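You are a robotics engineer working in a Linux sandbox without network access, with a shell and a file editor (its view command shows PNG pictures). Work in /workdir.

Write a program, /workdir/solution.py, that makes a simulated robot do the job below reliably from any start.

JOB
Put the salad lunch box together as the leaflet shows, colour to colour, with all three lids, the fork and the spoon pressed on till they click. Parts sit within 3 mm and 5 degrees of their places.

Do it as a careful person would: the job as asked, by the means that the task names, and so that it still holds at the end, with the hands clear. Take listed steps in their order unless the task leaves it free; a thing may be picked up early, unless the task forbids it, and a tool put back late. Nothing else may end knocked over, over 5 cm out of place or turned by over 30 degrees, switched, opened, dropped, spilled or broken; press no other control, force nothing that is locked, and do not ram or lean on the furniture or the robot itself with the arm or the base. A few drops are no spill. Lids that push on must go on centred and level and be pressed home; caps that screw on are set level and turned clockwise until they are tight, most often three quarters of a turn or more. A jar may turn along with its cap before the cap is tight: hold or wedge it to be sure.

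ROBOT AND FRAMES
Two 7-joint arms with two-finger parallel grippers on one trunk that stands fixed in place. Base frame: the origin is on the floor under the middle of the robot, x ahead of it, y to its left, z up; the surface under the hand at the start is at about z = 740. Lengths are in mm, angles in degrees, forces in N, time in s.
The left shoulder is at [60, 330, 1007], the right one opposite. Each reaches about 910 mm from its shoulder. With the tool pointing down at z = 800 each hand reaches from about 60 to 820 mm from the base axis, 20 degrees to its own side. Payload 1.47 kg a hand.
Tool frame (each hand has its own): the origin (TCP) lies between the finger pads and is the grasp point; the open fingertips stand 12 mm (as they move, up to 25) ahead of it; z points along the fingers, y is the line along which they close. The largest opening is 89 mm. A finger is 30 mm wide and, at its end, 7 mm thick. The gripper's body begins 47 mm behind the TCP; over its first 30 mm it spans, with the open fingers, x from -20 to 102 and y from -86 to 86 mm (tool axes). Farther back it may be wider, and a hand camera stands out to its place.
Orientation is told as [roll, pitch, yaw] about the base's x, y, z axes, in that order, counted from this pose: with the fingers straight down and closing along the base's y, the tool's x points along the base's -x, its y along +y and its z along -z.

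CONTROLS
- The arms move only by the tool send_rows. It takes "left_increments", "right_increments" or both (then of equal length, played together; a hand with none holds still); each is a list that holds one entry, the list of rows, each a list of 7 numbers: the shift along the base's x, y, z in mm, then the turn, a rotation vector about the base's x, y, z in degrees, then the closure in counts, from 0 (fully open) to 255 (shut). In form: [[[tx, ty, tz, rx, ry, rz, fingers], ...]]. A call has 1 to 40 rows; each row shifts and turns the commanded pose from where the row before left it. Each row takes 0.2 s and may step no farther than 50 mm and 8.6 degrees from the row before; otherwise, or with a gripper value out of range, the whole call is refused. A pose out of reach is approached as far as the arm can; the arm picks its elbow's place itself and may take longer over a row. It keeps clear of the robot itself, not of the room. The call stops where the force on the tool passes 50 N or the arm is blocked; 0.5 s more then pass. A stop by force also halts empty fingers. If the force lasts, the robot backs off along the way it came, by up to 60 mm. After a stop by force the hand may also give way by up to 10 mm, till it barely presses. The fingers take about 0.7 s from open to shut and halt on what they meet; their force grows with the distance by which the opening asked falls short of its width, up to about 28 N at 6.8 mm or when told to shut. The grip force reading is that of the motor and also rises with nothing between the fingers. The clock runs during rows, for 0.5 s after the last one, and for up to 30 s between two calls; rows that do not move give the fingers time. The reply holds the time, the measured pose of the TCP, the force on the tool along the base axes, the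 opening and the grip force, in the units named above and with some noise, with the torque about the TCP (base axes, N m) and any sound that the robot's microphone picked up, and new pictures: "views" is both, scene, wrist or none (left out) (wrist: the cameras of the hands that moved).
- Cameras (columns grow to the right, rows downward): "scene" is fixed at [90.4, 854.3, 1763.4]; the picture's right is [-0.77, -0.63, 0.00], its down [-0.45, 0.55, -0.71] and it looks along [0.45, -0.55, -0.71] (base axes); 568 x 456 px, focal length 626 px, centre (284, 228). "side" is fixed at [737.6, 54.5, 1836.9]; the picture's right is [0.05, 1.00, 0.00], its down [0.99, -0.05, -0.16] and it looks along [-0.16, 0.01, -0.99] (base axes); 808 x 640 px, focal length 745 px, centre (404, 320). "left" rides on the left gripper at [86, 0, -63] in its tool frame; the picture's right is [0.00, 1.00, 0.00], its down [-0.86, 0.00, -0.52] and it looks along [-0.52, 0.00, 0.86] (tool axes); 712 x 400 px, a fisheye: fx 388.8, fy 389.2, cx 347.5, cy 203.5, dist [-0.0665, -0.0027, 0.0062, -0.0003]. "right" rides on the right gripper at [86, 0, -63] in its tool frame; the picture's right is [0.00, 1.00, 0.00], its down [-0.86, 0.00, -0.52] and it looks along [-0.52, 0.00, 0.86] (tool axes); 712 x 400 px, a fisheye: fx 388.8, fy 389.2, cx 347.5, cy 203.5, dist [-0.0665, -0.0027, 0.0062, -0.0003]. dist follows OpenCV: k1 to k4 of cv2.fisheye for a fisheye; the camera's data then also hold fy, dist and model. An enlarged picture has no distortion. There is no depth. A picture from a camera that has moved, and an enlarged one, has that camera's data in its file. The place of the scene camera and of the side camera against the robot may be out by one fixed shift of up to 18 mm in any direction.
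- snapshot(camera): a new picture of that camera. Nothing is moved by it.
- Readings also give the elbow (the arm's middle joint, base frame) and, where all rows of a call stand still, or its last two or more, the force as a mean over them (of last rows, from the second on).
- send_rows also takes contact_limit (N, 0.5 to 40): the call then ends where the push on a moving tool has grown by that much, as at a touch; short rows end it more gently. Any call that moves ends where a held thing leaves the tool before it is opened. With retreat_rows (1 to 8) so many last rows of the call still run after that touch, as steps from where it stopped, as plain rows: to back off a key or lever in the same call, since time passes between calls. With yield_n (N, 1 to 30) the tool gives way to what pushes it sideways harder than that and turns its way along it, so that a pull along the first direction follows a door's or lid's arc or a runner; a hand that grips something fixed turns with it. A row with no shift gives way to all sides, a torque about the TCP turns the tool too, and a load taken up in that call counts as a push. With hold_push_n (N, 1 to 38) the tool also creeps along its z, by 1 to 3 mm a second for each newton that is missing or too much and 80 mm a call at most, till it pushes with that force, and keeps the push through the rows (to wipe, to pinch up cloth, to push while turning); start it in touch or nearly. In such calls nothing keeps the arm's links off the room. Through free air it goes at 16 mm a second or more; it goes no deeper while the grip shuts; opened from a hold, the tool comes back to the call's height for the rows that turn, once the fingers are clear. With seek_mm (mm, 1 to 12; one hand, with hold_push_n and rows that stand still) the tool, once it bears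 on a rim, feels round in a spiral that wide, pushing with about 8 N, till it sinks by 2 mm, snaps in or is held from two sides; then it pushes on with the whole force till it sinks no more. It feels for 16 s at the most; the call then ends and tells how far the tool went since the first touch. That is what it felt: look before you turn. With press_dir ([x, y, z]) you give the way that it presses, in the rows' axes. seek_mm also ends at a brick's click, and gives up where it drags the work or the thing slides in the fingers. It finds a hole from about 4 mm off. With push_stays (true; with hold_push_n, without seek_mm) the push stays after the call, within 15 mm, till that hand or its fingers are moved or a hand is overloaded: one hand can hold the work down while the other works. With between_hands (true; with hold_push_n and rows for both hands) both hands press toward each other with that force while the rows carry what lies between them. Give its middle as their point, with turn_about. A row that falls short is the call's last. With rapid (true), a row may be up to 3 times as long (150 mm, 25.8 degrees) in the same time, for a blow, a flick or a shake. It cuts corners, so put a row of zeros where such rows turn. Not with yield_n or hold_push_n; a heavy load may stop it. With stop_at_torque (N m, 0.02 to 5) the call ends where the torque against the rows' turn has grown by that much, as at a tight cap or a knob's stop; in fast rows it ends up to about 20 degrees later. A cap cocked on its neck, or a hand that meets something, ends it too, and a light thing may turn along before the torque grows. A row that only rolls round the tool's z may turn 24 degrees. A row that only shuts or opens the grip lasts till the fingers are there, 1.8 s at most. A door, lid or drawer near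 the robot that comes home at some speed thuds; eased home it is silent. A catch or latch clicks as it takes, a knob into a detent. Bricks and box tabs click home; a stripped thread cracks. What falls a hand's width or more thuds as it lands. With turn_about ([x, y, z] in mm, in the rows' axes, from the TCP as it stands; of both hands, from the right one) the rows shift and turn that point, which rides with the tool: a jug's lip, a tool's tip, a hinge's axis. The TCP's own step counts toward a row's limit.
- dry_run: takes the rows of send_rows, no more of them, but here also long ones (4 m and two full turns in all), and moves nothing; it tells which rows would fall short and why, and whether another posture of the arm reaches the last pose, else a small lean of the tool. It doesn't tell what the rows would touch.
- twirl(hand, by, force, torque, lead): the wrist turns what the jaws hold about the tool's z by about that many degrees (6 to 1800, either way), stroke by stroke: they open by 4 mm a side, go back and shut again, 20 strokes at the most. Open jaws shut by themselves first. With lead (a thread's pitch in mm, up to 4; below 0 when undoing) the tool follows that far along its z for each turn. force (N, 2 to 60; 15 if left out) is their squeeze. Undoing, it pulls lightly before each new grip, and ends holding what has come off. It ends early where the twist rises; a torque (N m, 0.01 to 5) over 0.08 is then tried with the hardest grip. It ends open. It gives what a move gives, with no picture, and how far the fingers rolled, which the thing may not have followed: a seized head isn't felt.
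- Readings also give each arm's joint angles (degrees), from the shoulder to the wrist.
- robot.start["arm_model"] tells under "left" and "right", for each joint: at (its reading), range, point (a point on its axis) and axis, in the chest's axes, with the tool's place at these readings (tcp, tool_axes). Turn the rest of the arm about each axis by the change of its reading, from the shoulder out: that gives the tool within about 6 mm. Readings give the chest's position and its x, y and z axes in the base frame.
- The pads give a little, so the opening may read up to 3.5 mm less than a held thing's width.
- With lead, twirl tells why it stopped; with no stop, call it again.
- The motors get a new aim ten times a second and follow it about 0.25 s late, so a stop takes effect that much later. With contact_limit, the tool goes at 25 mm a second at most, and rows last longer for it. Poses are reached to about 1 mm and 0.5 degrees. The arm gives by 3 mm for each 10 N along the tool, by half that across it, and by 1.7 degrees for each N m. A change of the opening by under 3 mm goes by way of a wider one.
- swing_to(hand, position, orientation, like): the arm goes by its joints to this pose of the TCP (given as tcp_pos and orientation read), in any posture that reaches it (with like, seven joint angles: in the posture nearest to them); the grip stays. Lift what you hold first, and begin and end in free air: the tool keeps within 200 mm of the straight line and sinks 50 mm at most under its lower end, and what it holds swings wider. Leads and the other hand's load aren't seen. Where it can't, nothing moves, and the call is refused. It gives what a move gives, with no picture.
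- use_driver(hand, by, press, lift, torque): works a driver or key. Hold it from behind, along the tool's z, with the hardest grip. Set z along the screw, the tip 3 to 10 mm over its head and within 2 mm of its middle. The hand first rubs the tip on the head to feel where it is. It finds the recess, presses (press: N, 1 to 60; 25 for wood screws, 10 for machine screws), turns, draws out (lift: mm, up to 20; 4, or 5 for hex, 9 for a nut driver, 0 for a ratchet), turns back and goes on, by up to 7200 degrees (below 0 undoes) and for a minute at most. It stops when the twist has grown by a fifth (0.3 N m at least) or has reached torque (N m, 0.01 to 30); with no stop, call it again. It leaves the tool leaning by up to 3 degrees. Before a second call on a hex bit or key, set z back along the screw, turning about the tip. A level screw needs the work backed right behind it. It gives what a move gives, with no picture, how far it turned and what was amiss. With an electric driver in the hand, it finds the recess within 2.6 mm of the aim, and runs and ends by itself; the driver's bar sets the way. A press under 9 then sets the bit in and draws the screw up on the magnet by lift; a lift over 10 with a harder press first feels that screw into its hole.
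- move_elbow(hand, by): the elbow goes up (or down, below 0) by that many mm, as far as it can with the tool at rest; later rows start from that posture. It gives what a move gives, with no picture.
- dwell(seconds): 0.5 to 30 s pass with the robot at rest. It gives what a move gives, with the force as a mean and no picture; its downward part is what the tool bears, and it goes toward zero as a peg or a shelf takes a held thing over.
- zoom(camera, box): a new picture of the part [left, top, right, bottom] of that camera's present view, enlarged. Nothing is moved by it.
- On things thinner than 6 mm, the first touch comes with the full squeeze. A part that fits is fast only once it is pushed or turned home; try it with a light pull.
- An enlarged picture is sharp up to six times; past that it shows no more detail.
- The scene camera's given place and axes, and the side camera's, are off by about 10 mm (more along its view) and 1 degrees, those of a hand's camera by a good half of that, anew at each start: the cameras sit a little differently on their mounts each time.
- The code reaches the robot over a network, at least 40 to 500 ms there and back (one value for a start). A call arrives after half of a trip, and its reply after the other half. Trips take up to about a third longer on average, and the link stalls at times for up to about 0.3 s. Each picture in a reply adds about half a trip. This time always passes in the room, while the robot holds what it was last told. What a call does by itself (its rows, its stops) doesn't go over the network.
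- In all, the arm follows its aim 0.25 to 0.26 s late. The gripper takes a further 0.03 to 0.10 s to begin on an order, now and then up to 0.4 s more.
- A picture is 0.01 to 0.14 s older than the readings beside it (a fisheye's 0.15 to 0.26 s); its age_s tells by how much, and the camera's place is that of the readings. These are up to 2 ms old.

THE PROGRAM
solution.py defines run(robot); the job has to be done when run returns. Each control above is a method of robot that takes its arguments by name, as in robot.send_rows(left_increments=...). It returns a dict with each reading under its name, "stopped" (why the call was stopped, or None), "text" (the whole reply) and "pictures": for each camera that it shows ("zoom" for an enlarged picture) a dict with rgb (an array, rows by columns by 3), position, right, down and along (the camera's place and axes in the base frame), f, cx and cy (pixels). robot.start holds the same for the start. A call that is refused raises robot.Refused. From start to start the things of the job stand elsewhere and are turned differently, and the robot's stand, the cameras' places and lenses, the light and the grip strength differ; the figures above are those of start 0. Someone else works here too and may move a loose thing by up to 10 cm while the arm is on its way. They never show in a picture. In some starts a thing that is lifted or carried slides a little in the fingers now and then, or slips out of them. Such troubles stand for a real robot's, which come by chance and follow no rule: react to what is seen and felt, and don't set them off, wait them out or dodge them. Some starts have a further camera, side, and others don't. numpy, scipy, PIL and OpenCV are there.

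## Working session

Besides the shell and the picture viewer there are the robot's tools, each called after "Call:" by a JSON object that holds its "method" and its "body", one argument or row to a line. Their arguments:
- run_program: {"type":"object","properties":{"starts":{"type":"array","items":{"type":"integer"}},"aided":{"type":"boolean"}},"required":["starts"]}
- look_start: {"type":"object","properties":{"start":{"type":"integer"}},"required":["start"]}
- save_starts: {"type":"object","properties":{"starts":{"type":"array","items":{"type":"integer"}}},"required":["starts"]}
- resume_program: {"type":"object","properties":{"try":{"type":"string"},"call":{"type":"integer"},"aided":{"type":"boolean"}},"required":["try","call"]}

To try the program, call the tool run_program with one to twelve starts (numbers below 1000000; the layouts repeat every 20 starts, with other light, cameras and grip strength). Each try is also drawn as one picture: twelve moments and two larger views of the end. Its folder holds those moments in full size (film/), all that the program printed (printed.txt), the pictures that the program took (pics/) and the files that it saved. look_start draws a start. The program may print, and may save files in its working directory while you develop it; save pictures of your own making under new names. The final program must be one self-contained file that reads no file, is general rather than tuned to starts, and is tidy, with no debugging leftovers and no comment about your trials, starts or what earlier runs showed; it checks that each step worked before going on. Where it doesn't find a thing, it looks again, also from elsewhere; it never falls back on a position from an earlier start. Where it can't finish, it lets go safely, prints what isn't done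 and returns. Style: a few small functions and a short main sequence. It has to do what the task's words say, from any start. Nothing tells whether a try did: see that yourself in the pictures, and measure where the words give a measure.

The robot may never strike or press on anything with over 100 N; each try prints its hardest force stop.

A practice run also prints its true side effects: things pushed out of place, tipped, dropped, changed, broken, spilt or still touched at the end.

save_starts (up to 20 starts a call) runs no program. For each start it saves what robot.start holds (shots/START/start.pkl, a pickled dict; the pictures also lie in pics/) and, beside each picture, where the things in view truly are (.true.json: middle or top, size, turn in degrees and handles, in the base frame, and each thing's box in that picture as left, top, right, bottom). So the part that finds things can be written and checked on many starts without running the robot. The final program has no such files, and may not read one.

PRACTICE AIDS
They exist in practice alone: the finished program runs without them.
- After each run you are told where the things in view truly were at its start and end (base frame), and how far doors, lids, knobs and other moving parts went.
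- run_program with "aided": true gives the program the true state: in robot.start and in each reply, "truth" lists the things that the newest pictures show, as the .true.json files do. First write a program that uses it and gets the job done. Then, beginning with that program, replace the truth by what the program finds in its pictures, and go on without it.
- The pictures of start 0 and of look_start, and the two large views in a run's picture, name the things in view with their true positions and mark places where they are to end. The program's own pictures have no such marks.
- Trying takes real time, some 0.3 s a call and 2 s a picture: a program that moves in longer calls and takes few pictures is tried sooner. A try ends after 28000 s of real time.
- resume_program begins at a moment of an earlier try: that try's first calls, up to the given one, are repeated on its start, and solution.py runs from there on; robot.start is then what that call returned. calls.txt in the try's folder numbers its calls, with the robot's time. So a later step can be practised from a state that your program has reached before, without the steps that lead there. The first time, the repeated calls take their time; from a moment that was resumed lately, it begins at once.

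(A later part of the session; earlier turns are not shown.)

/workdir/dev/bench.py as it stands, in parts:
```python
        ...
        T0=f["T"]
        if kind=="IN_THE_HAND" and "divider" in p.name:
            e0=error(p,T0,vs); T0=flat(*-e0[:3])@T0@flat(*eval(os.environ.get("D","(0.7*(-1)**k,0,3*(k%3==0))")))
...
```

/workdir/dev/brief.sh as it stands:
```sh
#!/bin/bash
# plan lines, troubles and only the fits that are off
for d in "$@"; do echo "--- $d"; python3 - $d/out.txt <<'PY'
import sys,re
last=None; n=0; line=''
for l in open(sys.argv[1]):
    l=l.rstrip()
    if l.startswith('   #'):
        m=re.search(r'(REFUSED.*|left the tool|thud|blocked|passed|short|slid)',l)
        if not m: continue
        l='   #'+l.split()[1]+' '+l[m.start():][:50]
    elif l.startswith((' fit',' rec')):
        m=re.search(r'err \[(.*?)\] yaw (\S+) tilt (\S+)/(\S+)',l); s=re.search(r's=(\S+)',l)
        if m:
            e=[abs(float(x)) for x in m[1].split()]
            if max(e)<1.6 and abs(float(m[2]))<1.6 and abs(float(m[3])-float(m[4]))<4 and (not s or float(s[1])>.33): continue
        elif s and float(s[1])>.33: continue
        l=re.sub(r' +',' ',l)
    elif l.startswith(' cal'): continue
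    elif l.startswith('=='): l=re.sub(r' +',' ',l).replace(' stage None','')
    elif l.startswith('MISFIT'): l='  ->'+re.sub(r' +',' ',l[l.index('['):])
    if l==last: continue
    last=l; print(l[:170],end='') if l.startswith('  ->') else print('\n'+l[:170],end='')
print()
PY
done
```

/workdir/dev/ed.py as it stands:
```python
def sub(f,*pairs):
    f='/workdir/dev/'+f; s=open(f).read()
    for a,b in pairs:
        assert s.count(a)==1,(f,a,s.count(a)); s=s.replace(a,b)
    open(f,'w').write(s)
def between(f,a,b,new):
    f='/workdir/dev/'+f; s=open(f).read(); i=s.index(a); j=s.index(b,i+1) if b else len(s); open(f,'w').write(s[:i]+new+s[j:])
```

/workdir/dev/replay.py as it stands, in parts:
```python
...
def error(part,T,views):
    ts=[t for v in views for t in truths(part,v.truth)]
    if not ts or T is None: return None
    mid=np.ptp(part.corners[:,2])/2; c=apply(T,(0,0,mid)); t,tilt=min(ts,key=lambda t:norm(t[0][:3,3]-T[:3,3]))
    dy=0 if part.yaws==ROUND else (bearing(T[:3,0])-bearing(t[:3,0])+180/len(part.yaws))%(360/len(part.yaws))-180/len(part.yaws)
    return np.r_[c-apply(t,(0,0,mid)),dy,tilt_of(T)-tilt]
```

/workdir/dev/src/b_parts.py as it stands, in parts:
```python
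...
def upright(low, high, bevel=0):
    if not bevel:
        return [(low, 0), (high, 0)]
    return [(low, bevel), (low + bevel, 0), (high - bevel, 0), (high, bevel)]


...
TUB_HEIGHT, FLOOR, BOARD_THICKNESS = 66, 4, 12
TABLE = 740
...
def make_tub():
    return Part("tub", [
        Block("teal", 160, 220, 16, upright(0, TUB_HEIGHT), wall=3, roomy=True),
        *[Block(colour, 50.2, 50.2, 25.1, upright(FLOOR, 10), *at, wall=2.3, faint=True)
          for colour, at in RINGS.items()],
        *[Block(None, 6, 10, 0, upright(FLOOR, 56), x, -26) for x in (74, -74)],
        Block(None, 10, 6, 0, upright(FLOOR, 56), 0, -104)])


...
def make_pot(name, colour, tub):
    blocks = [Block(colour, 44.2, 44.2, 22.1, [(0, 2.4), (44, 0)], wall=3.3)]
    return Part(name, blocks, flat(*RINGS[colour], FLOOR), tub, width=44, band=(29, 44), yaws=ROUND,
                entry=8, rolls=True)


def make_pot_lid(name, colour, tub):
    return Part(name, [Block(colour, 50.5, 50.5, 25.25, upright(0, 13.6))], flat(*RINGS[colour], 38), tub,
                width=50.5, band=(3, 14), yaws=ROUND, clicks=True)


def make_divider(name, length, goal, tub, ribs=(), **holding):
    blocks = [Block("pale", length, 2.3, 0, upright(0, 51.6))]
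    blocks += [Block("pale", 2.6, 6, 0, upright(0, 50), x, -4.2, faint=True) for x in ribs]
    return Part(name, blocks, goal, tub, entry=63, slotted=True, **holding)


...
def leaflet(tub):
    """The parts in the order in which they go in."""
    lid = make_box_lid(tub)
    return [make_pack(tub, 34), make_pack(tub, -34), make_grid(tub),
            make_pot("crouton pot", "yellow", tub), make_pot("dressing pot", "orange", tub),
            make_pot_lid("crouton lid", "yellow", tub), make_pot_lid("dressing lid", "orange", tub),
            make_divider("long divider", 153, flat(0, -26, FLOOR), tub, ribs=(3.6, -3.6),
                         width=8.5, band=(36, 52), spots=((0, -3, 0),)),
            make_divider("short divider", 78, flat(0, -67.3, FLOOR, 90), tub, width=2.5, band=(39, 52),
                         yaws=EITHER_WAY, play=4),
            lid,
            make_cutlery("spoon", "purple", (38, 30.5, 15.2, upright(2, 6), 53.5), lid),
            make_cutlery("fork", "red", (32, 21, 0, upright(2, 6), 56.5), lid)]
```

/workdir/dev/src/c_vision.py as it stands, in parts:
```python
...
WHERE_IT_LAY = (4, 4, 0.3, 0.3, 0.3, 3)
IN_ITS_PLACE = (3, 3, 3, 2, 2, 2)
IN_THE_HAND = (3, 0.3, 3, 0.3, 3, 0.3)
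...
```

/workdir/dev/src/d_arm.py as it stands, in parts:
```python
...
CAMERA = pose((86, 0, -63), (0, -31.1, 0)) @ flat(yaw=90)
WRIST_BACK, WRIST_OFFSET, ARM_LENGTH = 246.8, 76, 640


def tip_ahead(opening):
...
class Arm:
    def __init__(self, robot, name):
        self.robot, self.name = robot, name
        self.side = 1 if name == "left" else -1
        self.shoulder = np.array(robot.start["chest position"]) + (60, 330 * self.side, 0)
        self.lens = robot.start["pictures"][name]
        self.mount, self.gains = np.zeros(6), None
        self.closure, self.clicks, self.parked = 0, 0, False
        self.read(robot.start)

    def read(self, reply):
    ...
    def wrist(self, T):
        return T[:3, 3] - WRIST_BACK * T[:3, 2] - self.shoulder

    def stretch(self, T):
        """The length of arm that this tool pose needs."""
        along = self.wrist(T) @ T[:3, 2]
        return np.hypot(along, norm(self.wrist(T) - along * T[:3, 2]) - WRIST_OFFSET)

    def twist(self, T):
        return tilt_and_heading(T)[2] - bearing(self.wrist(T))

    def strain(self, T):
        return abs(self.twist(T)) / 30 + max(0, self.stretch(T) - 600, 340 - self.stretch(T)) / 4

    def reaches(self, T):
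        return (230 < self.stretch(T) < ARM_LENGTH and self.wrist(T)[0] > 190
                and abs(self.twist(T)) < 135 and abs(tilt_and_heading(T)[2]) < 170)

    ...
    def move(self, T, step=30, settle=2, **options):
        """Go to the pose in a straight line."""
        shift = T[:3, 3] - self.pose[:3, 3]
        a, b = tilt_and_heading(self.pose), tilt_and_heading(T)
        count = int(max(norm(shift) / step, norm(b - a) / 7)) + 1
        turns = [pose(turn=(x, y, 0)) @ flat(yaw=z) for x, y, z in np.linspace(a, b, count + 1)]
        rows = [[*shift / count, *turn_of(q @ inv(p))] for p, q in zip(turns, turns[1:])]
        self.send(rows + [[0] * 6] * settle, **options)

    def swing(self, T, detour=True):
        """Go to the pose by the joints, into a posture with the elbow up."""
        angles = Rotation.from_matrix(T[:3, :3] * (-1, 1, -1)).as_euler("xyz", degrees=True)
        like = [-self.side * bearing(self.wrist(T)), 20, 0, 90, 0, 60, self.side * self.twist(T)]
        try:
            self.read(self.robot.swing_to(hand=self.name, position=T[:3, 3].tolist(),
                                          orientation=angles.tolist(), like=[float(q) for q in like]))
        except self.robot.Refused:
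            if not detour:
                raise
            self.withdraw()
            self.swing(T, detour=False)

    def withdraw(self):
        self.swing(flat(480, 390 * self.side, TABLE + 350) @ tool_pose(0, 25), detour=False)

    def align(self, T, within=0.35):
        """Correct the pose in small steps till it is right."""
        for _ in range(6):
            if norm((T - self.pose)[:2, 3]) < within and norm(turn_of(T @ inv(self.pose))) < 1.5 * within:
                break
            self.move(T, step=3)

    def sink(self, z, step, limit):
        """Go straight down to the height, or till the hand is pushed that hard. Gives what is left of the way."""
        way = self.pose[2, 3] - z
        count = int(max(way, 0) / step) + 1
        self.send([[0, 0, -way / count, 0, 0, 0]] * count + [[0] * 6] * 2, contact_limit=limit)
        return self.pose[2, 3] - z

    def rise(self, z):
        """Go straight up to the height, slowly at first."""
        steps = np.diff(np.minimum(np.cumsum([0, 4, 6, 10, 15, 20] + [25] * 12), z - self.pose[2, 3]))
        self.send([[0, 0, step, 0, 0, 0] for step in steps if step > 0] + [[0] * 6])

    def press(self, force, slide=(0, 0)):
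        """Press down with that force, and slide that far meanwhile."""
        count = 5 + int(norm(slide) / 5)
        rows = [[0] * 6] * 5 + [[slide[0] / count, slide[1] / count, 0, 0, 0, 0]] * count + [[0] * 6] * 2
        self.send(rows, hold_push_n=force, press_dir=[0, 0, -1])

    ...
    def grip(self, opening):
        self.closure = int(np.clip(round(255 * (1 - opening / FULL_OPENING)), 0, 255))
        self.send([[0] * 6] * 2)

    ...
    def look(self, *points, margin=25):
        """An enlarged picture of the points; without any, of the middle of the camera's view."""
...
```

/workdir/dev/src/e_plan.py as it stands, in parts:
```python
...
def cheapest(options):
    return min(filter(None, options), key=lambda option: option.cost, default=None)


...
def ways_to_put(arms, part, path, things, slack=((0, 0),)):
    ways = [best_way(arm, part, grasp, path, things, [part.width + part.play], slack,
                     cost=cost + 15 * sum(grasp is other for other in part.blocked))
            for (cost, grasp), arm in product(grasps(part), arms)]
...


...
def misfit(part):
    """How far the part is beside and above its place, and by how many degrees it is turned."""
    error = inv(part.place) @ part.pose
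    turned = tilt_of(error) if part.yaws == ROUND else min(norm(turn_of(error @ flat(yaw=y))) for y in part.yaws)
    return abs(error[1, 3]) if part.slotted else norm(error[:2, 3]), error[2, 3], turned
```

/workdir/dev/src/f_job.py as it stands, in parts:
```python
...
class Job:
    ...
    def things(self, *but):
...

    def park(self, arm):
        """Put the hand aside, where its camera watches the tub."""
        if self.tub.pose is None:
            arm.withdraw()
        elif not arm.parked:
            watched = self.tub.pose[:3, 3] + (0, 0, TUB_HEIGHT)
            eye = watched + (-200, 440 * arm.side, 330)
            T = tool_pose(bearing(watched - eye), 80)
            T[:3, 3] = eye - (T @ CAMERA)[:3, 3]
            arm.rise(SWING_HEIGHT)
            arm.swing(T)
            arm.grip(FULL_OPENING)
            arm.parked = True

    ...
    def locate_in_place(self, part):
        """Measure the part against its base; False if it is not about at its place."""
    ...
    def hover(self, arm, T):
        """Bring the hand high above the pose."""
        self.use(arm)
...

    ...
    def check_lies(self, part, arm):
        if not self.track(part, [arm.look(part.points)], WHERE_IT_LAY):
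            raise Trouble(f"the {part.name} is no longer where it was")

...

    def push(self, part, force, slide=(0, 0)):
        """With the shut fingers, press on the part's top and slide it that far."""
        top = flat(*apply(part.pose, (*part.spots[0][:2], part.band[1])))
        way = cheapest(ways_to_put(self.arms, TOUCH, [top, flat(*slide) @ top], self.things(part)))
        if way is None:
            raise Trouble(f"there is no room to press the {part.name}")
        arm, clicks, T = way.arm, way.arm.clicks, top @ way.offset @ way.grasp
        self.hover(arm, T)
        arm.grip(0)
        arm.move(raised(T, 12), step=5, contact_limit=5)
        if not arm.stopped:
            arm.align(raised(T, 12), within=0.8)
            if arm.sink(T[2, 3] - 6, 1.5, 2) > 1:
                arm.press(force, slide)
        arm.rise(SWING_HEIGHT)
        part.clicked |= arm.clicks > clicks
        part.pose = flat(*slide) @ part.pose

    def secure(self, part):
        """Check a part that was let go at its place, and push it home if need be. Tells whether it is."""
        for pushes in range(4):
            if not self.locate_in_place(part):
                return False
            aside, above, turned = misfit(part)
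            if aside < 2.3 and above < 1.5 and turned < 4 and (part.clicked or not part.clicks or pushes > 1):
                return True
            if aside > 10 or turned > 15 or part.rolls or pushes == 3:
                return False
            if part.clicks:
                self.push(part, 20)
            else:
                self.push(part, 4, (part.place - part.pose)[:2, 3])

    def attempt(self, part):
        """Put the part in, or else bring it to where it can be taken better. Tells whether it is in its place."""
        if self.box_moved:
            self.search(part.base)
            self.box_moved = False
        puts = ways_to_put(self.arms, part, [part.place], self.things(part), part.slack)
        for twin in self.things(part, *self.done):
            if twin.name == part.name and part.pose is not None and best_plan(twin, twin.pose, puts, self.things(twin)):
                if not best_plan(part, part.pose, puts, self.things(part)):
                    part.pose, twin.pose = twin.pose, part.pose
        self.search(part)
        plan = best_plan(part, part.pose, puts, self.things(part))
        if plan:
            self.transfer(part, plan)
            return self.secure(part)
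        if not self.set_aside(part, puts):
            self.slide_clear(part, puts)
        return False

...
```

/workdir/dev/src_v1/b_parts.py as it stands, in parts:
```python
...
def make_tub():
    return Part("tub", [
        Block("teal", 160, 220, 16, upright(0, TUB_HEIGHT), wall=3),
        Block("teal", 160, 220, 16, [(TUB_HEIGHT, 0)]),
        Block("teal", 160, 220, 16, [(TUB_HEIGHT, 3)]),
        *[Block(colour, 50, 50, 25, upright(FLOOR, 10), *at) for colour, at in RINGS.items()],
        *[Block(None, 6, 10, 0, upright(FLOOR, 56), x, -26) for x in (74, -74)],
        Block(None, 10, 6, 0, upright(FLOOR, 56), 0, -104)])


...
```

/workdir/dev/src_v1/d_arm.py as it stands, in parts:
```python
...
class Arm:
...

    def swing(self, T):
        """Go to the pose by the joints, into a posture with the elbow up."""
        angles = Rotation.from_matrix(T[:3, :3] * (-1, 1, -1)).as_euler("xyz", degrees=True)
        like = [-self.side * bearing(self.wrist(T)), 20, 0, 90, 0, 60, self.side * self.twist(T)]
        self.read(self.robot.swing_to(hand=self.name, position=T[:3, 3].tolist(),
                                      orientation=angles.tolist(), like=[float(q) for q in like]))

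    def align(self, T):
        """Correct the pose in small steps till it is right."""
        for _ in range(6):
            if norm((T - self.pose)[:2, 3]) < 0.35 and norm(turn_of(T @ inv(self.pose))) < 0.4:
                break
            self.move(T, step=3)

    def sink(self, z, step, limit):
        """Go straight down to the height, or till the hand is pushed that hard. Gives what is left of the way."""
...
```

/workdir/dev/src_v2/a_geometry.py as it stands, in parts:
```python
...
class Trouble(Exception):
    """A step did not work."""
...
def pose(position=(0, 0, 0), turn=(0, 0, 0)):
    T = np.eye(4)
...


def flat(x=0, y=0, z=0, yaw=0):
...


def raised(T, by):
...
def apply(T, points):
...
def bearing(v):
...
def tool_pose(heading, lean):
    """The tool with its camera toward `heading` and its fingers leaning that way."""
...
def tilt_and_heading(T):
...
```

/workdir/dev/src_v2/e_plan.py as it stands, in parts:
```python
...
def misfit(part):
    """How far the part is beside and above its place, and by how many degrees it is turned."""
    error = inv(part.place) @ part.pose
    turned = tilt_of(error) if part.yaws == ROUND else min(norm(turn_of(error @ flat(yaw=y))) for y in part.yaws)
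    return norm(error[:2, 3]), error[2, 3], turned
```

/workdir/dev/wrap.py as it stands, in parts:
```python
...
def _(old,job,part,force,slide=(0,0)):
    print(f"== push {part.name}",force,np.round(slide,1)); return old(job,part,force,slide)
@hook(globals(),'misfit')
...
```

```bash
cd /workdir/dev; python3 dims.py tub | cut -c1-200; python3 dims.py parts | grep -v " sd" | sed 's/  */ /g'
```

```text
0.67 [-0.15 -0.61 -0.44 -0.04] [159.93 220.    16.02  65.96   2.79  50.11   9.72   2.25   0.02  39.   -67.57]
0.68 [-0.35 -0.26 -0.54  0.  ] [159.95 219.92  16.    65.94   2.76  50.08   9.7    2.22   0.04  39.02 -67.55]
0.69 [-0.06 -0.31 -0.41 -0.05] [159.93 219.98  16.    66.     2.75  50.07   9.7    2.18   0.05  39.02 -67.56]
0.69 [-0.21 -0.09 -0.48 -0.08] [159.92 220.01  16.02  65.99   2.76  50.1    9.69   2.2    0.04  39.03 -67.56]
0.67 [-0.06 -0.17 -0.44 -0.02] [159.98 219.95  15.98  65.96   2.77  50.09   9.7    2.22   0.03  39.02 -67.57]
0.67 [-0.16 -0.42 -0.56 -0.02] [160.06 219.96  16.    65.98   2.78  50.07   9.69   2.19  -0.    39.03 -67.55]
0.67 [-0.07  0.01 -0.4  -0.02] [160.02 219.96  16.03  66.04   2.74  50.08   9.67   2.16   0.04  39.05 -67.57]
dressing lid [ 0.78 0. 0.05 -0. 50.21 13.57 -0.3 ] 
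dressing pot [ 0.72 -0.02 0.12 0. 44.13 43.91 2.45 3.12] 
crouton lid [ 0.78 -0.04 0.1 -0. 50.33 13.43 -0.06] 
crouton pot [ 0.74 -0.05 0.02 -0. 44.15 43.84 2.43 3.11] 
freezer pack [ 0.75 -0.02 -0.21 -0.01 104.03 49.91 8.75 16.35 1.5 0.78] 
drain grid [ 0.8 -0.03 -0.13 -0. 123.45 150.47 12.35 2.91 40.09 9.97 26.86] 
long divider [ 0.59 -0.13 -0.54 -0. 152.97 2.24 51.74 2.55 6.07 50.01 3.69] 
short divider [ 0.56 -0.14 0.1 -0. 78.14 2.21 51.59] 
spoon [ 0.71 -0.31 -0.21 0. 99.29 11.66 7.67 0.88 38.07 30.34 15.74 2.11 6.18] 
fork [ 0.64 -0.14 -0.15 -0. 99.49 11.83 7.77 1.01 31.76 20.88 15. 2.22 5.64] 
box lid [ 0.59 0.06 0.05 -0. 69.87 13.84 11.01 28.72 46.02 7.74 2.75 13.95 25.97 7.85 -49.05 19.17 12.52 17.46 2.74 11.86 24.75 -67.04 82.14] 
```

```bash
cd /workdir/dev; python3 - <<'E'
from ed import *
sub('src/b_parts.py',("wall=3, roomy","wall=2.8, roomy"),("upright(FLOOR, 10), *at, wall=2.3","upright(FLOOR, 9.7), *at, wall=2.2"),("50.2, 50.2, 25.1","50, 50, 25"),("50.5, 50.5, 25.25, upright(0, 13.6)","50.4, 50.4, 25.2, upright(0, 13.5)"),("wall=3.3","wall=3.1"),
("entry=63, slotted=True, **holding)","band=(28, 52), entry=63, slotted=True,\n                slack=tuple(product(range(0, 16, 3), [0])), **holding)"),("width=8.5, band=(36, 52), ","width=8.5, "),("""width=2.5, band=(39, 52),
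                         yaws""","width=3, yaws"))
sub('src/d_arm.py',("""        return tilt_and_heading(T)[2] - bearing(self.wrist(T))
""","""        return (tilt_and_heading(T)[2] - bearing(self.wrist(T)) + 180) % 360 - 180
"""),("""        return abs(self.twist(T)) / 30 + max(0, self.stretch(T) - 600, 340 - self.stretch(T)) / 4""","""        twist, stretch = abs(self.twist(T)), self.stretch(T)
        return twist / 30 + max(0, twist - 125) + max(0, stretch - 600, 340 - stretch) / 4"""),
("""        return (230 < self.stretch(T) < ARM_LENGTH and self.wrist(T)[0] > 190
                and abs(self.twist(T)) < 135 and abs(tilt_and_heading(T)[2]) < 170)""","""        return 230 < self.stretch(T) < ARM_LENGTH and self.wrist(T)[0] > 190 and abs(self.twist(T)) < 158"""),
("        a, b = tilt_and_heading(self.pose), tilt_and_heading(T)\n","        a, b = (np.r_[tilt_and_heading(end)[:2], bearing(self.wrist(end)) + self.twist(end)] for end in (self.pose, T))\n"))
between('src/d_arm.py',"    def swing(","    def align(",'''    def swing(self, T):
        """Go to the pose by the joints: with the elbow up if there is a way, if need be round about."""
        for route, elbow_up in (([T], True), ([self.home, T], True), ([T], False)):
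            try:
                for goal in route:
                    angles = Rotation.from_matrix(goal[:3, :3] * (-1, 1, -1)).as_euler("xyz", degrees=True)
                    like = np.array([-bearing(self.wrist(goal)), 0, 0, 0, 0, 0, self.twist(goal)]) * self.side + ELBOW_UP
                    self.read(self.robot.swing_to(hand=self.name, position=goal[:3, 3].tolist(), orientation=angles.tolist(),
                                                  **{"like": like.tolist()} if elbow_up else {}))
                return
            except self.robot.Refused:
                continue
        raise Trouble(f"the {self.name} arm finds no way")

''')
sub('src/d_arm.py',("""        self.lens =""","""        self.home = flat(480, 390 * self.side, TABLE + 350) @ tool_pose(0, 25)
        self.lens ="""),("= 246.8, 76, 640\n","= 246.8, 76, 640\nELBOW_UP = (0, 20, 0, 90, 0, 60, 0)\n"))
sub('src/f_job.py',("arm.withdraw()","arm.swing(arm.home)"),("""                self.push(part, 4, (part.place - part.pose)[:2, 3])""","""                self.push(part, 4, (0, 0) if part.slotted else (part.place - part.pose)[:2, 3])"""))
E
sed -i 's/        if kind=="IN_THE_HAND" and "divider" in p.name:/        if kind in ("IN_THE_HAND","WHERE_IT_LAY") and "divider" in p.name and os.environ.get("D"):/' bench.py
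export HIDE=1; R=014_start2,014_start6,014_start29,015_start2,015_start21,015_start25,015_start31,015_start33; r(){ echo "== $1"; X="$1" python3 bench.py $R $2 | sed 's/  */ /g' | grep -v "HA 1" ; }; ( r "" dividerIN_; r "IN_ITS_PLACE=(.01,1,3,.3,1,.5)" dividerIN_ITS;  r "IN_ITS_PLACE=(.01,1,3,.3,1,.5)
for n in ('long','short'): b=PARTS[n+' divider'].blocks[0]; b.outlines=b.outlines[1:]" dividerIN_ITS ) > /tmp/o1 & (r "" fork,spoon; r "
for n in ('fork','spoon'): PARTS[n].blocks[0]=Block(PARTS[n].blocks[0].colour,99.4,11.7,3,upright(0,7.7,1.3),-22.8)" fork,spoon ) > /tmp/o2; wait; cat /tmp/o1 /tmp/o2
```

```text
== 
long divider IN_ITS_PL 3 n= 8 mean [ 0.4 0. -1.3] rms [1.6 0.5 2.2 0.2 1. ] max [2.8 0.8 4.6 0.3 2. ] s 0.41
long divider IN_THE_HA 2 n= 8 mean [0.2 0.3 0.2] rms [0.5 0.5 0.5 0.5 0.8] max [0.9 0.9 0.9 1. 1.7] s 0.47
short divider IN_ITS_PL 3 n= 6 mean [ 1.6 0.4 -0.1] rms [1.9 0.6 0.5 0.2 1.1] max [3.1 1.4 0.9 0.3 2.3] s 0.36
short divider IN_THE_HA 2 n=11 mean [-0.1 -0.2 -0.1] rms [1.3 0.4 0.6 0.5 0.6] max [3.9 0.6 1.2 0.9 1. ] s 0.55
== IN_ITS_PLACE=(.01,1,3,.3,1,.5)
long divider IN_ITS_PL 3 n= 8 mean [-0. -0.1 -1.3] rms [0.8 0.6 2.3 0.2 0.1] max [1.3 1.4 4.8 0.3 0.2] s 0.43
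short divider IN_ITS_PL 3 n= 6 mean [ 0.1 0.5 -1.4] rms [0.6 0.7 2.5 0.2 0.1] max [0.8 1.4 4.8 0.3 0.2] s 0.41
== IN_ITS_PLACE=(.01,1,3,.3,1,.5)
for n in ('long','short'): b=PARTS[n+' divider'].blocks[0]; b.outlines=b.outlines[1:]
long divider IN_ITS_PL 3 n= 8 mean [-0. -0.1 -1.1] rms [0.8 0.6 2.3 0.2 0.1] max [1.3 1.4 4.7 0.3 0.2] s 0.44
short divider IN_ITS_PL 3 n= 6 mean [ 0.1 0.4 -1.1] rms [0.6 0.6 3. 0.2 0.1] max [0.8 1.3 7.1 0.3 0.1] s 0.44
== 
fork IN_ITS_PL 3 n= 4 mean [ 0.5 -0.3 -1.8] rms [0.5 0.4 1.8 0.3 1.1] max [0.7 0.6 2. 0.4 1.2] s 0.57
fork IN_THE_HA 2 n= 4 mean [-0.1 -0. -0.7] rms [0.6 0.2 1.1 0.1 0.6] max [1.2 0.3 1.5 0.1 1.1] s 0.32
fork WHERE_IT_ 1 n= 8 mean [ 0.5 -0.1 -1.3] rms [0.5 0.2 1.4 0.2 0.1] max [1. 0.4 2.1 0.3 0.2] s 0.38
spoon IN_ITS_PL 3 n= 5 mean [-0.3 -0.2 -1.1] rms [0.4 0.4 1.2 0.3 0.2] max [0.5 0.6 1.3 0.5 0.2] s 0.58
spoon IN_THE_HA 2 n= 5 mean [ 0.2 -0.1 0.1] rms [0.3 0.3 0.3 0.4 0.5] max [0.4 0.5 0.6 0.8 1.1] s 0.38
spoon WHERE_IT_ 1 n= 8 mean [ 0.2 -0.1 -0.1] rms [0.7 0.3 0.2 0.1 0.1] max [1.8 0.4 0.4 0.2 0.1] s 0.47
== 
for n in ('fork','spoon'): PARTS[n].blocks[0]=Block(PARTS[n].blocks[0].colour,99.4,11.7,3,upright(0,7.7,1.3),-22.8)
fork IN_ITS_PL 3 n= 4 mean [ 0.4 -0.3 -1.4] rms [0.4 0.4 1.5 0.2 1.1] max [0.6 0.5 1.9 0.4 1.3] s 0.55
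fork IN_THE_HA 2 n= 4 mean [-0.3 0. -1.3] rms [0.8 0.2 2.1 0.1 1.4] max [1.7 0.3 3.8 0.2 2.2] s 0.31
fork WHERE_IT_ 1 n= 8 mean [ 0.5 -0. -1.3] rms [1. 0.2 1.4 0.2 0.1] max [2.1 0.3 2.1 0.4 0.1] s 0.35
spoon IN_ITS_PL 3 n= 5 mean [-0.3 -0.1 -0.8] rms [0.3 0.3 0.8 0.3 0.6] max [0.5 0.6 0.9 0.4 1. ] s 0.55
spoon IN_THE_HA 2 n= 5 mean [ 0. -0.1 0.8] rms [0.1 0.3 0.9 0.3 0.7] max [0.2 0.5 1.6 0.8 1.1] s 0.39
spoon WHERE_IT_ 1 n= 8 mean [0.3 0. 0.1] rms [0.8 0.2 0.2 0.1 0.1] max [1.9 0.4 0.3 0.2 0.2] s 0.43
```

```bash
cd /workdir/dev; python3 - <<'E'
from ed import *
J='src/f_job.py'
between(J,"    def push(","    def attempt(",'''    def push(self, part, force, slide=(0, 0)):
        """With the shut fingers, press on the part's top and slide it that far. Gives how much too high it was felt."""
        top = flat(*apply(part.pose, (*part.spots[0][:2], part.band[1])))
        way = cheapest(ways_to_put(self.arms, TOUCH, [top, flat(*slide) @ top], self.things(part)))
        if way is None:
            raise Trouble(f"there is no room to press the {part.name}")
        arm, clicks, T = way.arm, way.arm.clicks, top @ way.offset @ way.grasp
        self.hover(arm, T)
        arm.grip(0)
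        arm.move(raised(T, 20), step=5, contact_limit=5)
        if not arm.stopped:
            arm.align(raised(T, 20), within=0.8)
            if arm.sink(T[2, 3] - 6, 1.5, 2) > 1:
                arm.press(force, slide)
        above = arm.pose[2, 3] - T[2, 3]
        arm.rise(SWING_HEIGHT)
        part.clicked |= arm.clicks > clicks
        part.pose = flat(*slide) @ part.pose
        return above

    def secure(self, part):
        """Check a part that was let go at its place, and push it home if need be. Tells whether it is."""
        if part.slotted:
            part.pose = part.place
            return any(abs(self.push(part, force)) < 2.5 for force in (4, 12))
        for pushes in range(4):
            if not self.locate_in_place(part):
                return False
            aside, above, turned = misfit(part)
            if aside < 2.3 and above < 1.5 and turned < 4 and (part.clicked or not part.clicks or pushes > 1):
                return True
            if aside > 10 or turned > 15 or part.rolls or pushes == 3:
                return False
            if part.clicks:
                self.push(part, 20)
            else:
                self.push(part, 4, (part.place - part.pose)[:2, 3])

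''')
sub(J,("[arm.look(part.points)], WHERE_IT_LAY)","[arm.look(part.points)], IN_ITS_STAND if part.slotted else WHERE_IT_LAY)"))
sub('src/c_vision.py',("IN_ITS_PLACE =","IN_ITS_STAND = (0.01, 3, 0.3, 0.3, 0.3, 1)\nIN_ITS_PLACE ="))
sub('src/e_plan.py',("return abs(error[1, 3]) if part.slotted else norm(error[:2, 3]),","return norm(error[:2, 3]),"))
sub('wrap.py',("np.round(slide,1)); return old(job,part,force,slide)","np.round(slide,1)); r=old(job,part,force,slide); print('MISFIT felt',[round(r,1)]); return r"))
E
python3 plans.py 2,9,13,14,15 | paste - -; python3 t4.py | head -6; grep -A14 "== push" ../runs/015_start39/out.txt | grep -E "hold_push|push|rec" | cut -c1-260; grep "rec.* freezer" ../runs/015_start39/out.txt
```

```text
2.0 l26 l26 l6 l11 l4 l13 l6 r11 l25 r20 l20 l8 10s	2.1 l24 l28 5s
9.0 l32 l25 l24 r17 l12 r25 l21 r10 l44 Sr27 l41 l11 7s	9.1 l23 l35 3s
13.0 l49 l30 l22 r25 l13 r18 r6 r7 l56 r19 r35 r11 9s	13.1 l28 l51 4s
14.0 l16 D(-20,35,1)l18 l6 l19 r8 l11 l7 l13 l24 r28 l17 l8 23s	14.1 l16 D(-20,35,1)l18 19s
15.0 l28 l20 l15 l16 l10 r23 r13 r4 l36 r10 r21 r7 12s	15.1 l19 l29 5s
left 60 28 False False 171.0 -145.0 -178.0 196.0 4.5
right 60 28 True True 492.0 112.0 -178.0 196.0 4.5
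left 70 18 False False 198.0 -150.0 -178.0 238.0 3.4
right 70 18 True True 508.0 116.0 -178.0 238.0 3.4
left 80 8 True True 235.0 -154.0 -178.0 284.0 4.3
right 80 8 True True 529.0 120.0 -178.0 284.0 4.3
== push freezer pack 5 [28.3 28.3]
   # 144 send l 276.5 [660.8, 239.6, 796.5] [0.2, 10.2, 75.0] F [-0.52, 0.26, 2.46] M [0.0, -0.01, -0.01] w 0.0 23.2 q [-2, 39, 9, 90, 6, 52, -103] {'hold_push_n': 5, 'press_dir': [0, 0, -1]} 
== push freezer pack 5 [38.6 10.4]
   # 161 send l 318.6 [692.0, 234.8, 796.6] [-0.1, 10.4, 135.1] F [-1.46, -0.13, 4.38] M [0.01, 0.06, 0.02] w 0.3 22.1 q [4, 39, 4, 94, 6, 39, -43] {'hold_push_n': 5, 'press_dir': [0, 0, -1]} 
 rec1 freezer pack [634. 215. 752.  -0.  -0.   1.] err [ 0.3 -0.   0.3] yaw 0.0 tilt 0.5/0 0.3s
 rec2 freezer pack [671. 299. 753.  -0.  -0.  19.] err [ 0.3 -0.   0.8] yaw -0.1 tilt 0.4/0 0.2s
 rec13 freezer pack [671. 299. 752.   0.  -0.  19.] err [ 0.2 -0.   0.3] yaw -0.1 tilt 0.3/0 0.2s
 rec20 freezer pack [634. 215. 752.   1.   0.   1.] err [0.2 0.1 0.2] yaw -0.0 tilt 0.7/0 0.2s
 rec21 freezer pack [650. 227. 752.   0.   0.   4.] err [ 0.1  0.3 -0. ] yaw -0.1 tilt 0.1/0 0.2s
 rec22 freezer pack [687. 236. 752.   0.  -0.   4.] err [-0.  -0.1  0.2] yaw 0.3 tilt 0.4/0 0.4s
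```

Call:
{"method": "run_program", "body": {
  "starts": [59,58,54,49,47,50],
  "aided": true
}}

```text
start 59: the program ran to its end; ended at 369 s after 213 calls; force stops 0; side effects: none; picture: runs/016_start59/film.png
truly, at the start (base frame, mm): freezer pack middle [634.0, 215.0, 761.0], turned -179.0 degrees; freezer pack middle [671.0, 299.0, 761.0], turned -161.0 degrees; drain grid middle [477.0, 395.0, 765.0], turned 70.0 degrees; long divider middle [679.0, -100.0, 778.0], turned -90.0 degrees; short divider middle [667.0, 427.0, 778.0], turned 0.0 degrees; dressing pot middle [401.0, 206.0, 761.0], turned -84.0 degrees; crouton pot middle [540.0, 77.0, 774.0], turned -32.0 degrees; dressing lid middle [401.0, 133.0, 747.0], turned 162.0 degrees; crouton lid middle [406.0, -81.0, 747.0], turned -67.0 degrees; lunch box lid middle [598.0, -326.0, 767.0], turned 162.0 degrees; lunch fork middle [479.0, 99.0, 764.0], turned -90.0 degrees; lunch spoon middle [479.0, -81.0, 764.0], turned -90.0 degrees; lunch board middle [617.0, 62.0, 759.0], turned -90.0 degrees; lunch tub middle [677.0, 62.0, 785.0], turned -90.0 degrees
truly, at the end (base frame, mm): freezer pack middle [634.0, 215.0, 761.0], turned -179.0 degrees; freezer pack middle [711.0, 103.0, 765.0], turned 90.0 degrees; drain grid middle [477.0, 395.0, 765.0], turned 70.0 degrees; long divider middle [679.0, -100.0, 778.0], turned -90.0 degrees; short divider middle [667.0, 427.0, 778.0], turned 0.0 degrees; dressing pot middle [401.0, 206.0, 761.0], turned -84.0 degrees; crouton pot middle [540.0, 77.0, 774.0], turned -32.0 degrees; dressing lid middle [401.0, 133.0, 747.0], turned 162.0 degrees; crouton lid middle [406.0, -81.0, 747.0], turned -67.0 degrees; lunch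 box lid middle [598.0, -326.0, 767.0], turned 162.0 degrees; lunch fork middle [479.0, 99.0, 764.0], turned -90.0 degrees; lunch spoon middle [479.0, -81.0, 764.0], turned -90.0 degrees; red striped towel middle [605.0, 682.0, 759.0], its own corners [[580.0, 769.0, 753.0], [514.0, 649.0, 741.0], [592.0, 573.0, 742.0], [778.0, 721.0, 742.0]], 31% lying open; green napkin middle [350.0, 733.0, 760.0], its own corners [[371.0, 718.0, 740.0], [333.0, 612.0, 741.0], [396.0, 693.0, 751.0], [332.0, 877.0, 741.0]], 18% lying open

start 58: the program ran to its end; ended at 1226 s after 677 calls; force stops 0; side effects: none; picture: runs/016_start58/film.png
truly, at the start (base frame, mm): freezer pack middle [702.0, 232.0, 761.0], turned 0.0 degrees; freezer pack middle [730.0, 425.0, 761.0], turned -82.0 degrees; drain grid middle [516.0, 439.0, 765.0], turned 132.0 degrees; long divider middle [679.0, -100.0, 778.0], turned -90.0 degrees; short divider middle [667.0, 427.0, 778.0], turned 0.0 degrees; dressing pot middle [384.0, 137.0, 762.0], turned -103.0 degrees; crouton pot middle [551.0, -114.0, 774.0], turned 10.0 degrees; dressing lid middle [539.0, 266.0, 759.0], turned 47.0 degrees; crouton lid middle [398.0, 50.0, 747.0], turned -167.0 degrees; lunch box lid middle [605.0, -303.0, 767.0], turned 144.0 degrees; lunch fork middle [479.0, 99.0, 764.0], turned -90.0 degrees; lunch spoon middle [479.0, -81.0, 764.0], turned -90.0 degrees; lunch board middle [617.0, 62.0, 759.0], turned -90.0 degrees; lunch tub middle [677.0, 62.0, 785.0], turned -90.0 degrees
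truly, at the end (base frame, mm): freezer pack middle [710.0, 104.0, 765.0], turned -90.0 degrees; freezer pack middle [644.0, 104.0, 765.0], turned 90.0 degrees; drain grid middle [678.0, 104.0, 787.0], turned 90.0 degrees; long divider middle [676.0, 32.0, 782.0], turned -90.0 degrees; short divider middle [676.0, -6.0, 782.0], turned -179.0 degrees; dressing pot middle [637.0, -7.0, 778.0], turned -118.0 degrees; crouton pot middle [717.0, -6.0, 778.0], turned 38.0 degrees; dressing lid middle [637.0, -7.0, 797.0], turned 14.0 degrees; crouton lid middle [717.0, -6.0, 797.0], turned -170.0 degrees; lunch box lid middle [677.0, 62.0, 827.0], turned -90.0 degrees; lunch fork middle [631.0, 54.0, 833.0], turned -90.0 degrees; lunch spoon middle [723.0, 54.0, 833.0], turned -90.0 degrees; red striped towel middle [605.0, 682.0, 759.0], its own corners [[580.0, 769.0, 753.0], [514.0, 649.0, 741.0], [592.0, 573.0, 742.0], [778.0, 721.0, 742.0]], 31% lying open; green napkin middle [350.0, 733.0, 760.0], its own corners [[371.0, 718.0, 740.0], [333.0, 612.0, 741.0], [396.0, 693.0, 751.0], [332.0, 877.0, 741.0]], 18% lying open

start 54: the program ran to its end; ended at 1039 s after 609 calls; force stops 0; side effects: none; picture: runs/016_start54/film.png
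truly, at the start (base frame, mm): freezer pack middle [692.0, 325.0, 761.0], turned 177.0 degrees; freezer pack middle [638.0, 417.0, 761.0], turned -19.0 degrees; drain grid middle [494.0, 512.0, 765.0], turned -170.0 degrees; long divider middle [679.0, 1.0, 778.0], turned -90.0 degrees; short divider middle [667.0, 527.0, 778.0], turned 0.0 degrees; dressing pot middle [548.0, -33.0, 774.0], turned -169.0 degrees; crouton pot middle [400.0, 238.0, 762.0], turned 32.0 degrees; dressing lid middle [545.0, 73.0, 759.0], turned 173.0 degrees; crouton lid middle [544.0, 304.0, 759.0], turned -117.0 degrees; lunch box lid middle [623.0, -224.0, 767.0], turned 109.0 degrees; lunch fork middle [479.0, 199.0, 764.0], turned -90.0 degrees; lunch spoon middle [479.0, 20.0, 764.0], turned -90.0 degrees; lunch board middle [617.0, 162.0, 759.0], turned -90.0 degrees
truly, at the end (base frame, mm): freezer pack middle [619.0, 412.0, 765.0], turned 85.0 degrees; freezer pack middle [685.0, 407.0, 765.0], turned -96.0 degrees; drain grid middle [653.0, 412.0, 787.0], turned 84.0 degrees; long divider middle [646.0, 339.0, 782.0], turned -96.0 degrees; short divider middle [642.0, 301.0, 782.0], turned 174.0 degrees; dressing pot middle [602.0, 305.0, 778.0], turned -155.0 degrees; crouton pot middle [682.0, 297.0, 778.0], turned -99.0 degrees; dressing lid middle [602.0, 305.0, 797.0], turned 150.0 degrees; crouton lid middle [682.0, 297.0, 797.0], turned -166.0 degrees; lunch box lid middle [624.0, -224.0, 767.0], turned 109.0 degrees; lunch fork middle [479.0, 200.0, 764.0], turned -90.0 degrees; lunch spoon middle [479.0, 20.0, 764.0], turned -90.0 degrees; lunch tub middle [648.0, 368.0, 785.0], turned -96.0 degrees; lunch board middle [617.0, 162.0, 759.0], turned -90.0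 degrees

start 49: the program ran to its end; ended at 1323 s after 731 calls; force stops 0; side effects: none; picture: runs/016_start49/film.png
truly, at the start (base frame, mm): freezer pack middle [752.0, 182.0, 761.0], turned 0.0 degrees; freezer pack middle [752.0, 264.0, 761.0], turned 0.0 degrees; drain grid middle [526.0, 324.0, 765.0], turned -10.0 degrees; long divider middle [729.0, -150.0, 778.0], turned -90.0 degrees; short divider middle [717.0, 377.0, 778.0], turned 0.0 degrees; dressing pot middle [660.0, 323.0, 774.0], turned 177.0 degrees; crouton pot middle [724.0, -208.0, 774.0], turned -60.0 degrees; dressing lid middle [478.0, 184.0, 753.0], turned 163.0 degrees; crouton lid middle [435.0, -39.0, 747.0], turned 140.0 degrees; lunch box lid middle [697.0, -390.0, 767.0], turned 12.0 degrees; lunch fork middle [529.0, 49.0, 764.0], turned -90.0 degrees; lunch spoon middle [529.0, -131.0, 764.0], turned -90.0 degrees; lunch board middle [667.0, 12.0, 759.0], turned -90.0 degrees; lunch tub middle [727.0, 12.0, 785.0], turned -90.0 degrees
truly, at the end (base frame, mm): freezer pack middle [762.0, 54.0, 765.0], turned -89.0 degrees; freezer pack middle [695.0, 53.0, 765.0], turned -90.0 degrees; drain grid middle [729.0, 54.0, 787.0], turned -90.0 degrees; long divider middle [729.0, -17.0, 782.0], turned -90.0 degrees; short divider middle [728.0, -56.0, 782.0], turned 180.0 degrees; dressing pot middle [689.0, -56.0, 778.0], turned 150.0 degrees; crouton pot middle [768.0, -56.0, 778.0], turned -25.0 degrees; dressing lid middle [689.0, -56.0, 797.0], turned -105.0 degrees; crouton lid middle [768.0, -56.0, 797.0], turned -171.0 degrees; lunch box lid middle [729.0, 12.0, 827.0], turned -90.0 degrees; lunch fork middle [683.0, 4.0, 833.0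], turned -90.0 degrees; lunch spoon middle [775.0, 4.0, 833.0], turned -90.0 degrees; red striped towel middle [655.0, 631.0, 759.0], its own corners [[630.0, 719.0, 753.0], [564.0, 599.0, 741.0], [642.0, 523.0, 742.0], [828.0, 671.0, 742.0]], 31% lying open; green napkin middle [400.0, 683.0, 760.0], its own corners [[421.0, 668.0, 740.0], [383.0, 562.0, 741.0], [446.0, 643.0, 751.0], [382.0, 827.0, 741.0]], 18% lying open

start 47: the program ran to its end; ended at 1152 s after 814 calls; force stops 0; side effects: none; picture: runs/016_start47/film.png
truly, at the start (base frame, mm): freezer pack middle [722.0, 292.0, 761.0], turned -87.0 degrees; freezer pack middle [643.0, 544.0, 761.0], turned -118.0 degrees; drain grid middle [512.0, 376.0, 765.0], turned -87.0 degrees; long divider middle [729.0, -49.0, 778.0], turned -90.0 degrees; short divider middle [717.0, 477.0, 778.0], turned 0.0 degrees; dressing pot middle [473.0, 253.0, 762.0], turned -105.0 degrees; crouton pot middle [606.0, 87.0, 774.0], turned 10.0 degrees; dressing lid middle [471.0, 136.0, 747.0], turned 67.0 degrees; crouton lid middle [455.0, -11.0, 747.0], turned -7.0 degrees; lunch box lid middle [621.0, -265.0, 767.0], turned -86.0 degrees; lunch fork middle [529.0, 149.0, 764.0], turned -90.0 degrees; lunch spoon middle [529.0, -30.0, 764.0], turned -90.0 degrees; lunch board middle [667.0, 112.0, 759.0], turned -90.0 degrees; lunch tub middle [727.0, 112.0, 785.0], turned -90.0 degrees
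truly, at the end (base frame, mm): freezer pack middle [760.0, 154.0, 765.0], turned -90.0 degrees; freezer pack middle [694.0, 154.0, 765.0], turned 90.0 degrees; drain grid middle [727.0, 155.0, 787.0], turned 90.0 degrees; long divider middle [728.0, -70.0, 762.0], turned 90.0 degrees; short divider middle [717.0, 477.0, 778.0], turned 0.0 degrees; dressing pot middle [689.0, 44.0, 778.0], turned -130.0 degrees; crouton pot middle [766.0, 44.0, 778.0], turned 3.0 degrees; dressing lid middle [689.0, 44.0, 797.0], turned 33.0 degrees; crouton lid middle [766.0, 44.0, 797.0], turned -11.0 degrees; lunch box lid middle [621.0, -265.0, 767.0], turned -86.0 degrees; lunch fork middle [529.0, 150.0, 764.0], turned -90.0 degrees; lunch spoon middle [529.0, -30.0, 764.0], turned -90.0 degrees; red striped towel middle [655.0, 732.0, 759.0], its own corners [[629.0, 819.0, 753.0], [564.0, 699.0, 741.0], [642.0, 623.0, 742.0], [828.0, 772.0, 742.0]], 31% lying open; green napkin middle [399.0, 783.0, 760.0], its own corners [[421.0, 768.0, 740.0], [383.0, 663.0, 741.0], [446.0, 743.0, 751.0], [382.0, 927.0, 741.0]], 18% lying open

start 50: the program ran to its end; ended at 995 s after 632 calls; force stops 0; side effects: none; picture: runs/016_start50/film.png
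truly, at the start (base frame, mm): freezer pack middle [702.0, 282.0, 761.0], turned 0.0 degrees; freezer pack middle [725.0, 459.0, 761.0], turned 105.0 degrees; drain grid middle [434.0, 318.0, 763.0], turned 172.0 degrees; long divider middle [679.0, -50.0, 778.0], turned -90.0 degrees; short divider middle [667.0, 477.0, 778.0], turned 0.0 degrees; dressing pot middle [590.0, 531.0, 774.0], turned -152.0 degrees; crouton pot middle [415.0, 198.0, 762.0], turned -176.0 degrees; dressing lid middle [549.0, 308.0, 759.0], turned -4.0 degrees; crouton lid middle [408.0, 0.0, 747.0], turned 120.0 degrees; lunch box lid middle [632.0, -286.0, 767.0], turned -140.0 degrees; lunch fork middle [479.0, 149.0, 764.0], turned -90.0 degrees; lunch spoon middle [479.0, -31.0, 764.0], turned -90.0 degrees; lunch board middle [617.0, 112.0, 759.0], turned -90.0 degrees; lunch tub middle [677.0, 112.0, 785.0], turned -90.0 degrees
truly, at the end (base frame, mm): freezer pack middle [643.0, 153.0, 765.0], turned -90.0 degrees; freezer pack middle [710.0, 154.0, 765.0], turned 91.0 degrees; drain grid middle [678.0, 155.0, 787.0], turned 90.0 degrees; long divider middle [677.0, 83.0, 782.0], turned -90.0 degrees; short divider middle [677.0, 45.0, 782.0], turned 180.0 degrees; dressing pot middle [637.0, 44.0, 778.0], turned 144.0 degrees; crouton pot middle [717.0, 44.0, 778.0], turned -89.0 degrees; dressing lid middle [637.0, 44.0, 797.0], turned -37.0 degrees; crouton lid middle [717.0, 44.0, 797.0], turned 102.0 degrees; lunch box lid middle [677.0, 112.0, 827.0], turned -90.0 degrees; lunch fork middle [631.0, 104.0, 833.0], turned -90.0 degrees; lunch spoon middle [723.0, 104.0, 833.0], turned -90.0 degrees; red striped towel middle [605.0, 732.0, 759.0], its own corners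 [[580.0, 819.0, 753.0], [514.0, 699.0, 741.0], [592.0, 623.0, 742.0], [779.0, 771.0, 742.0]], 31% lying open; green napkin middle [350.0, 783.0, 760.0], its own corners [[371.0, 768.0, 740.0], [333.0, 662.0, 741.0], [396.0, 743.0, 751.0], [332.0, 927.0, 741.0]], 18% lying open
```

```bash
cd /workdir/dev; wc -l src/*.py; ./brief.sh ../runs/016_start59 | tail -70
```

```text
   75 src/a_geometry.py
  174 src/b_parts.py
  228 src/c_vision.py
  165 src/d_arm.py
  110 src/e_plan.py
  372 src/f_job.py
 1124 total
--- ../runs/016_start59

 rec0 tub [679. 62. 761. 0. -0. 0.] err [ 1.7 -0.4 8.7] yaw 0.2 tilt 0.4/0 4.5s
   #85 REFUSED it found no way there; nothing moved
== freezer pack left cost 16 lean 0 put [ 4. 10. 0. 180.]  ->[ 0.1 -0.2 0.2] False
there is no way to take the freezer pack
Stopped: the freezer pack is not in its place. Not done: freezer pack, drain grid, crouton pot, dressing pot, crouton lid, dressing lid, long divider, short divider, box 
```

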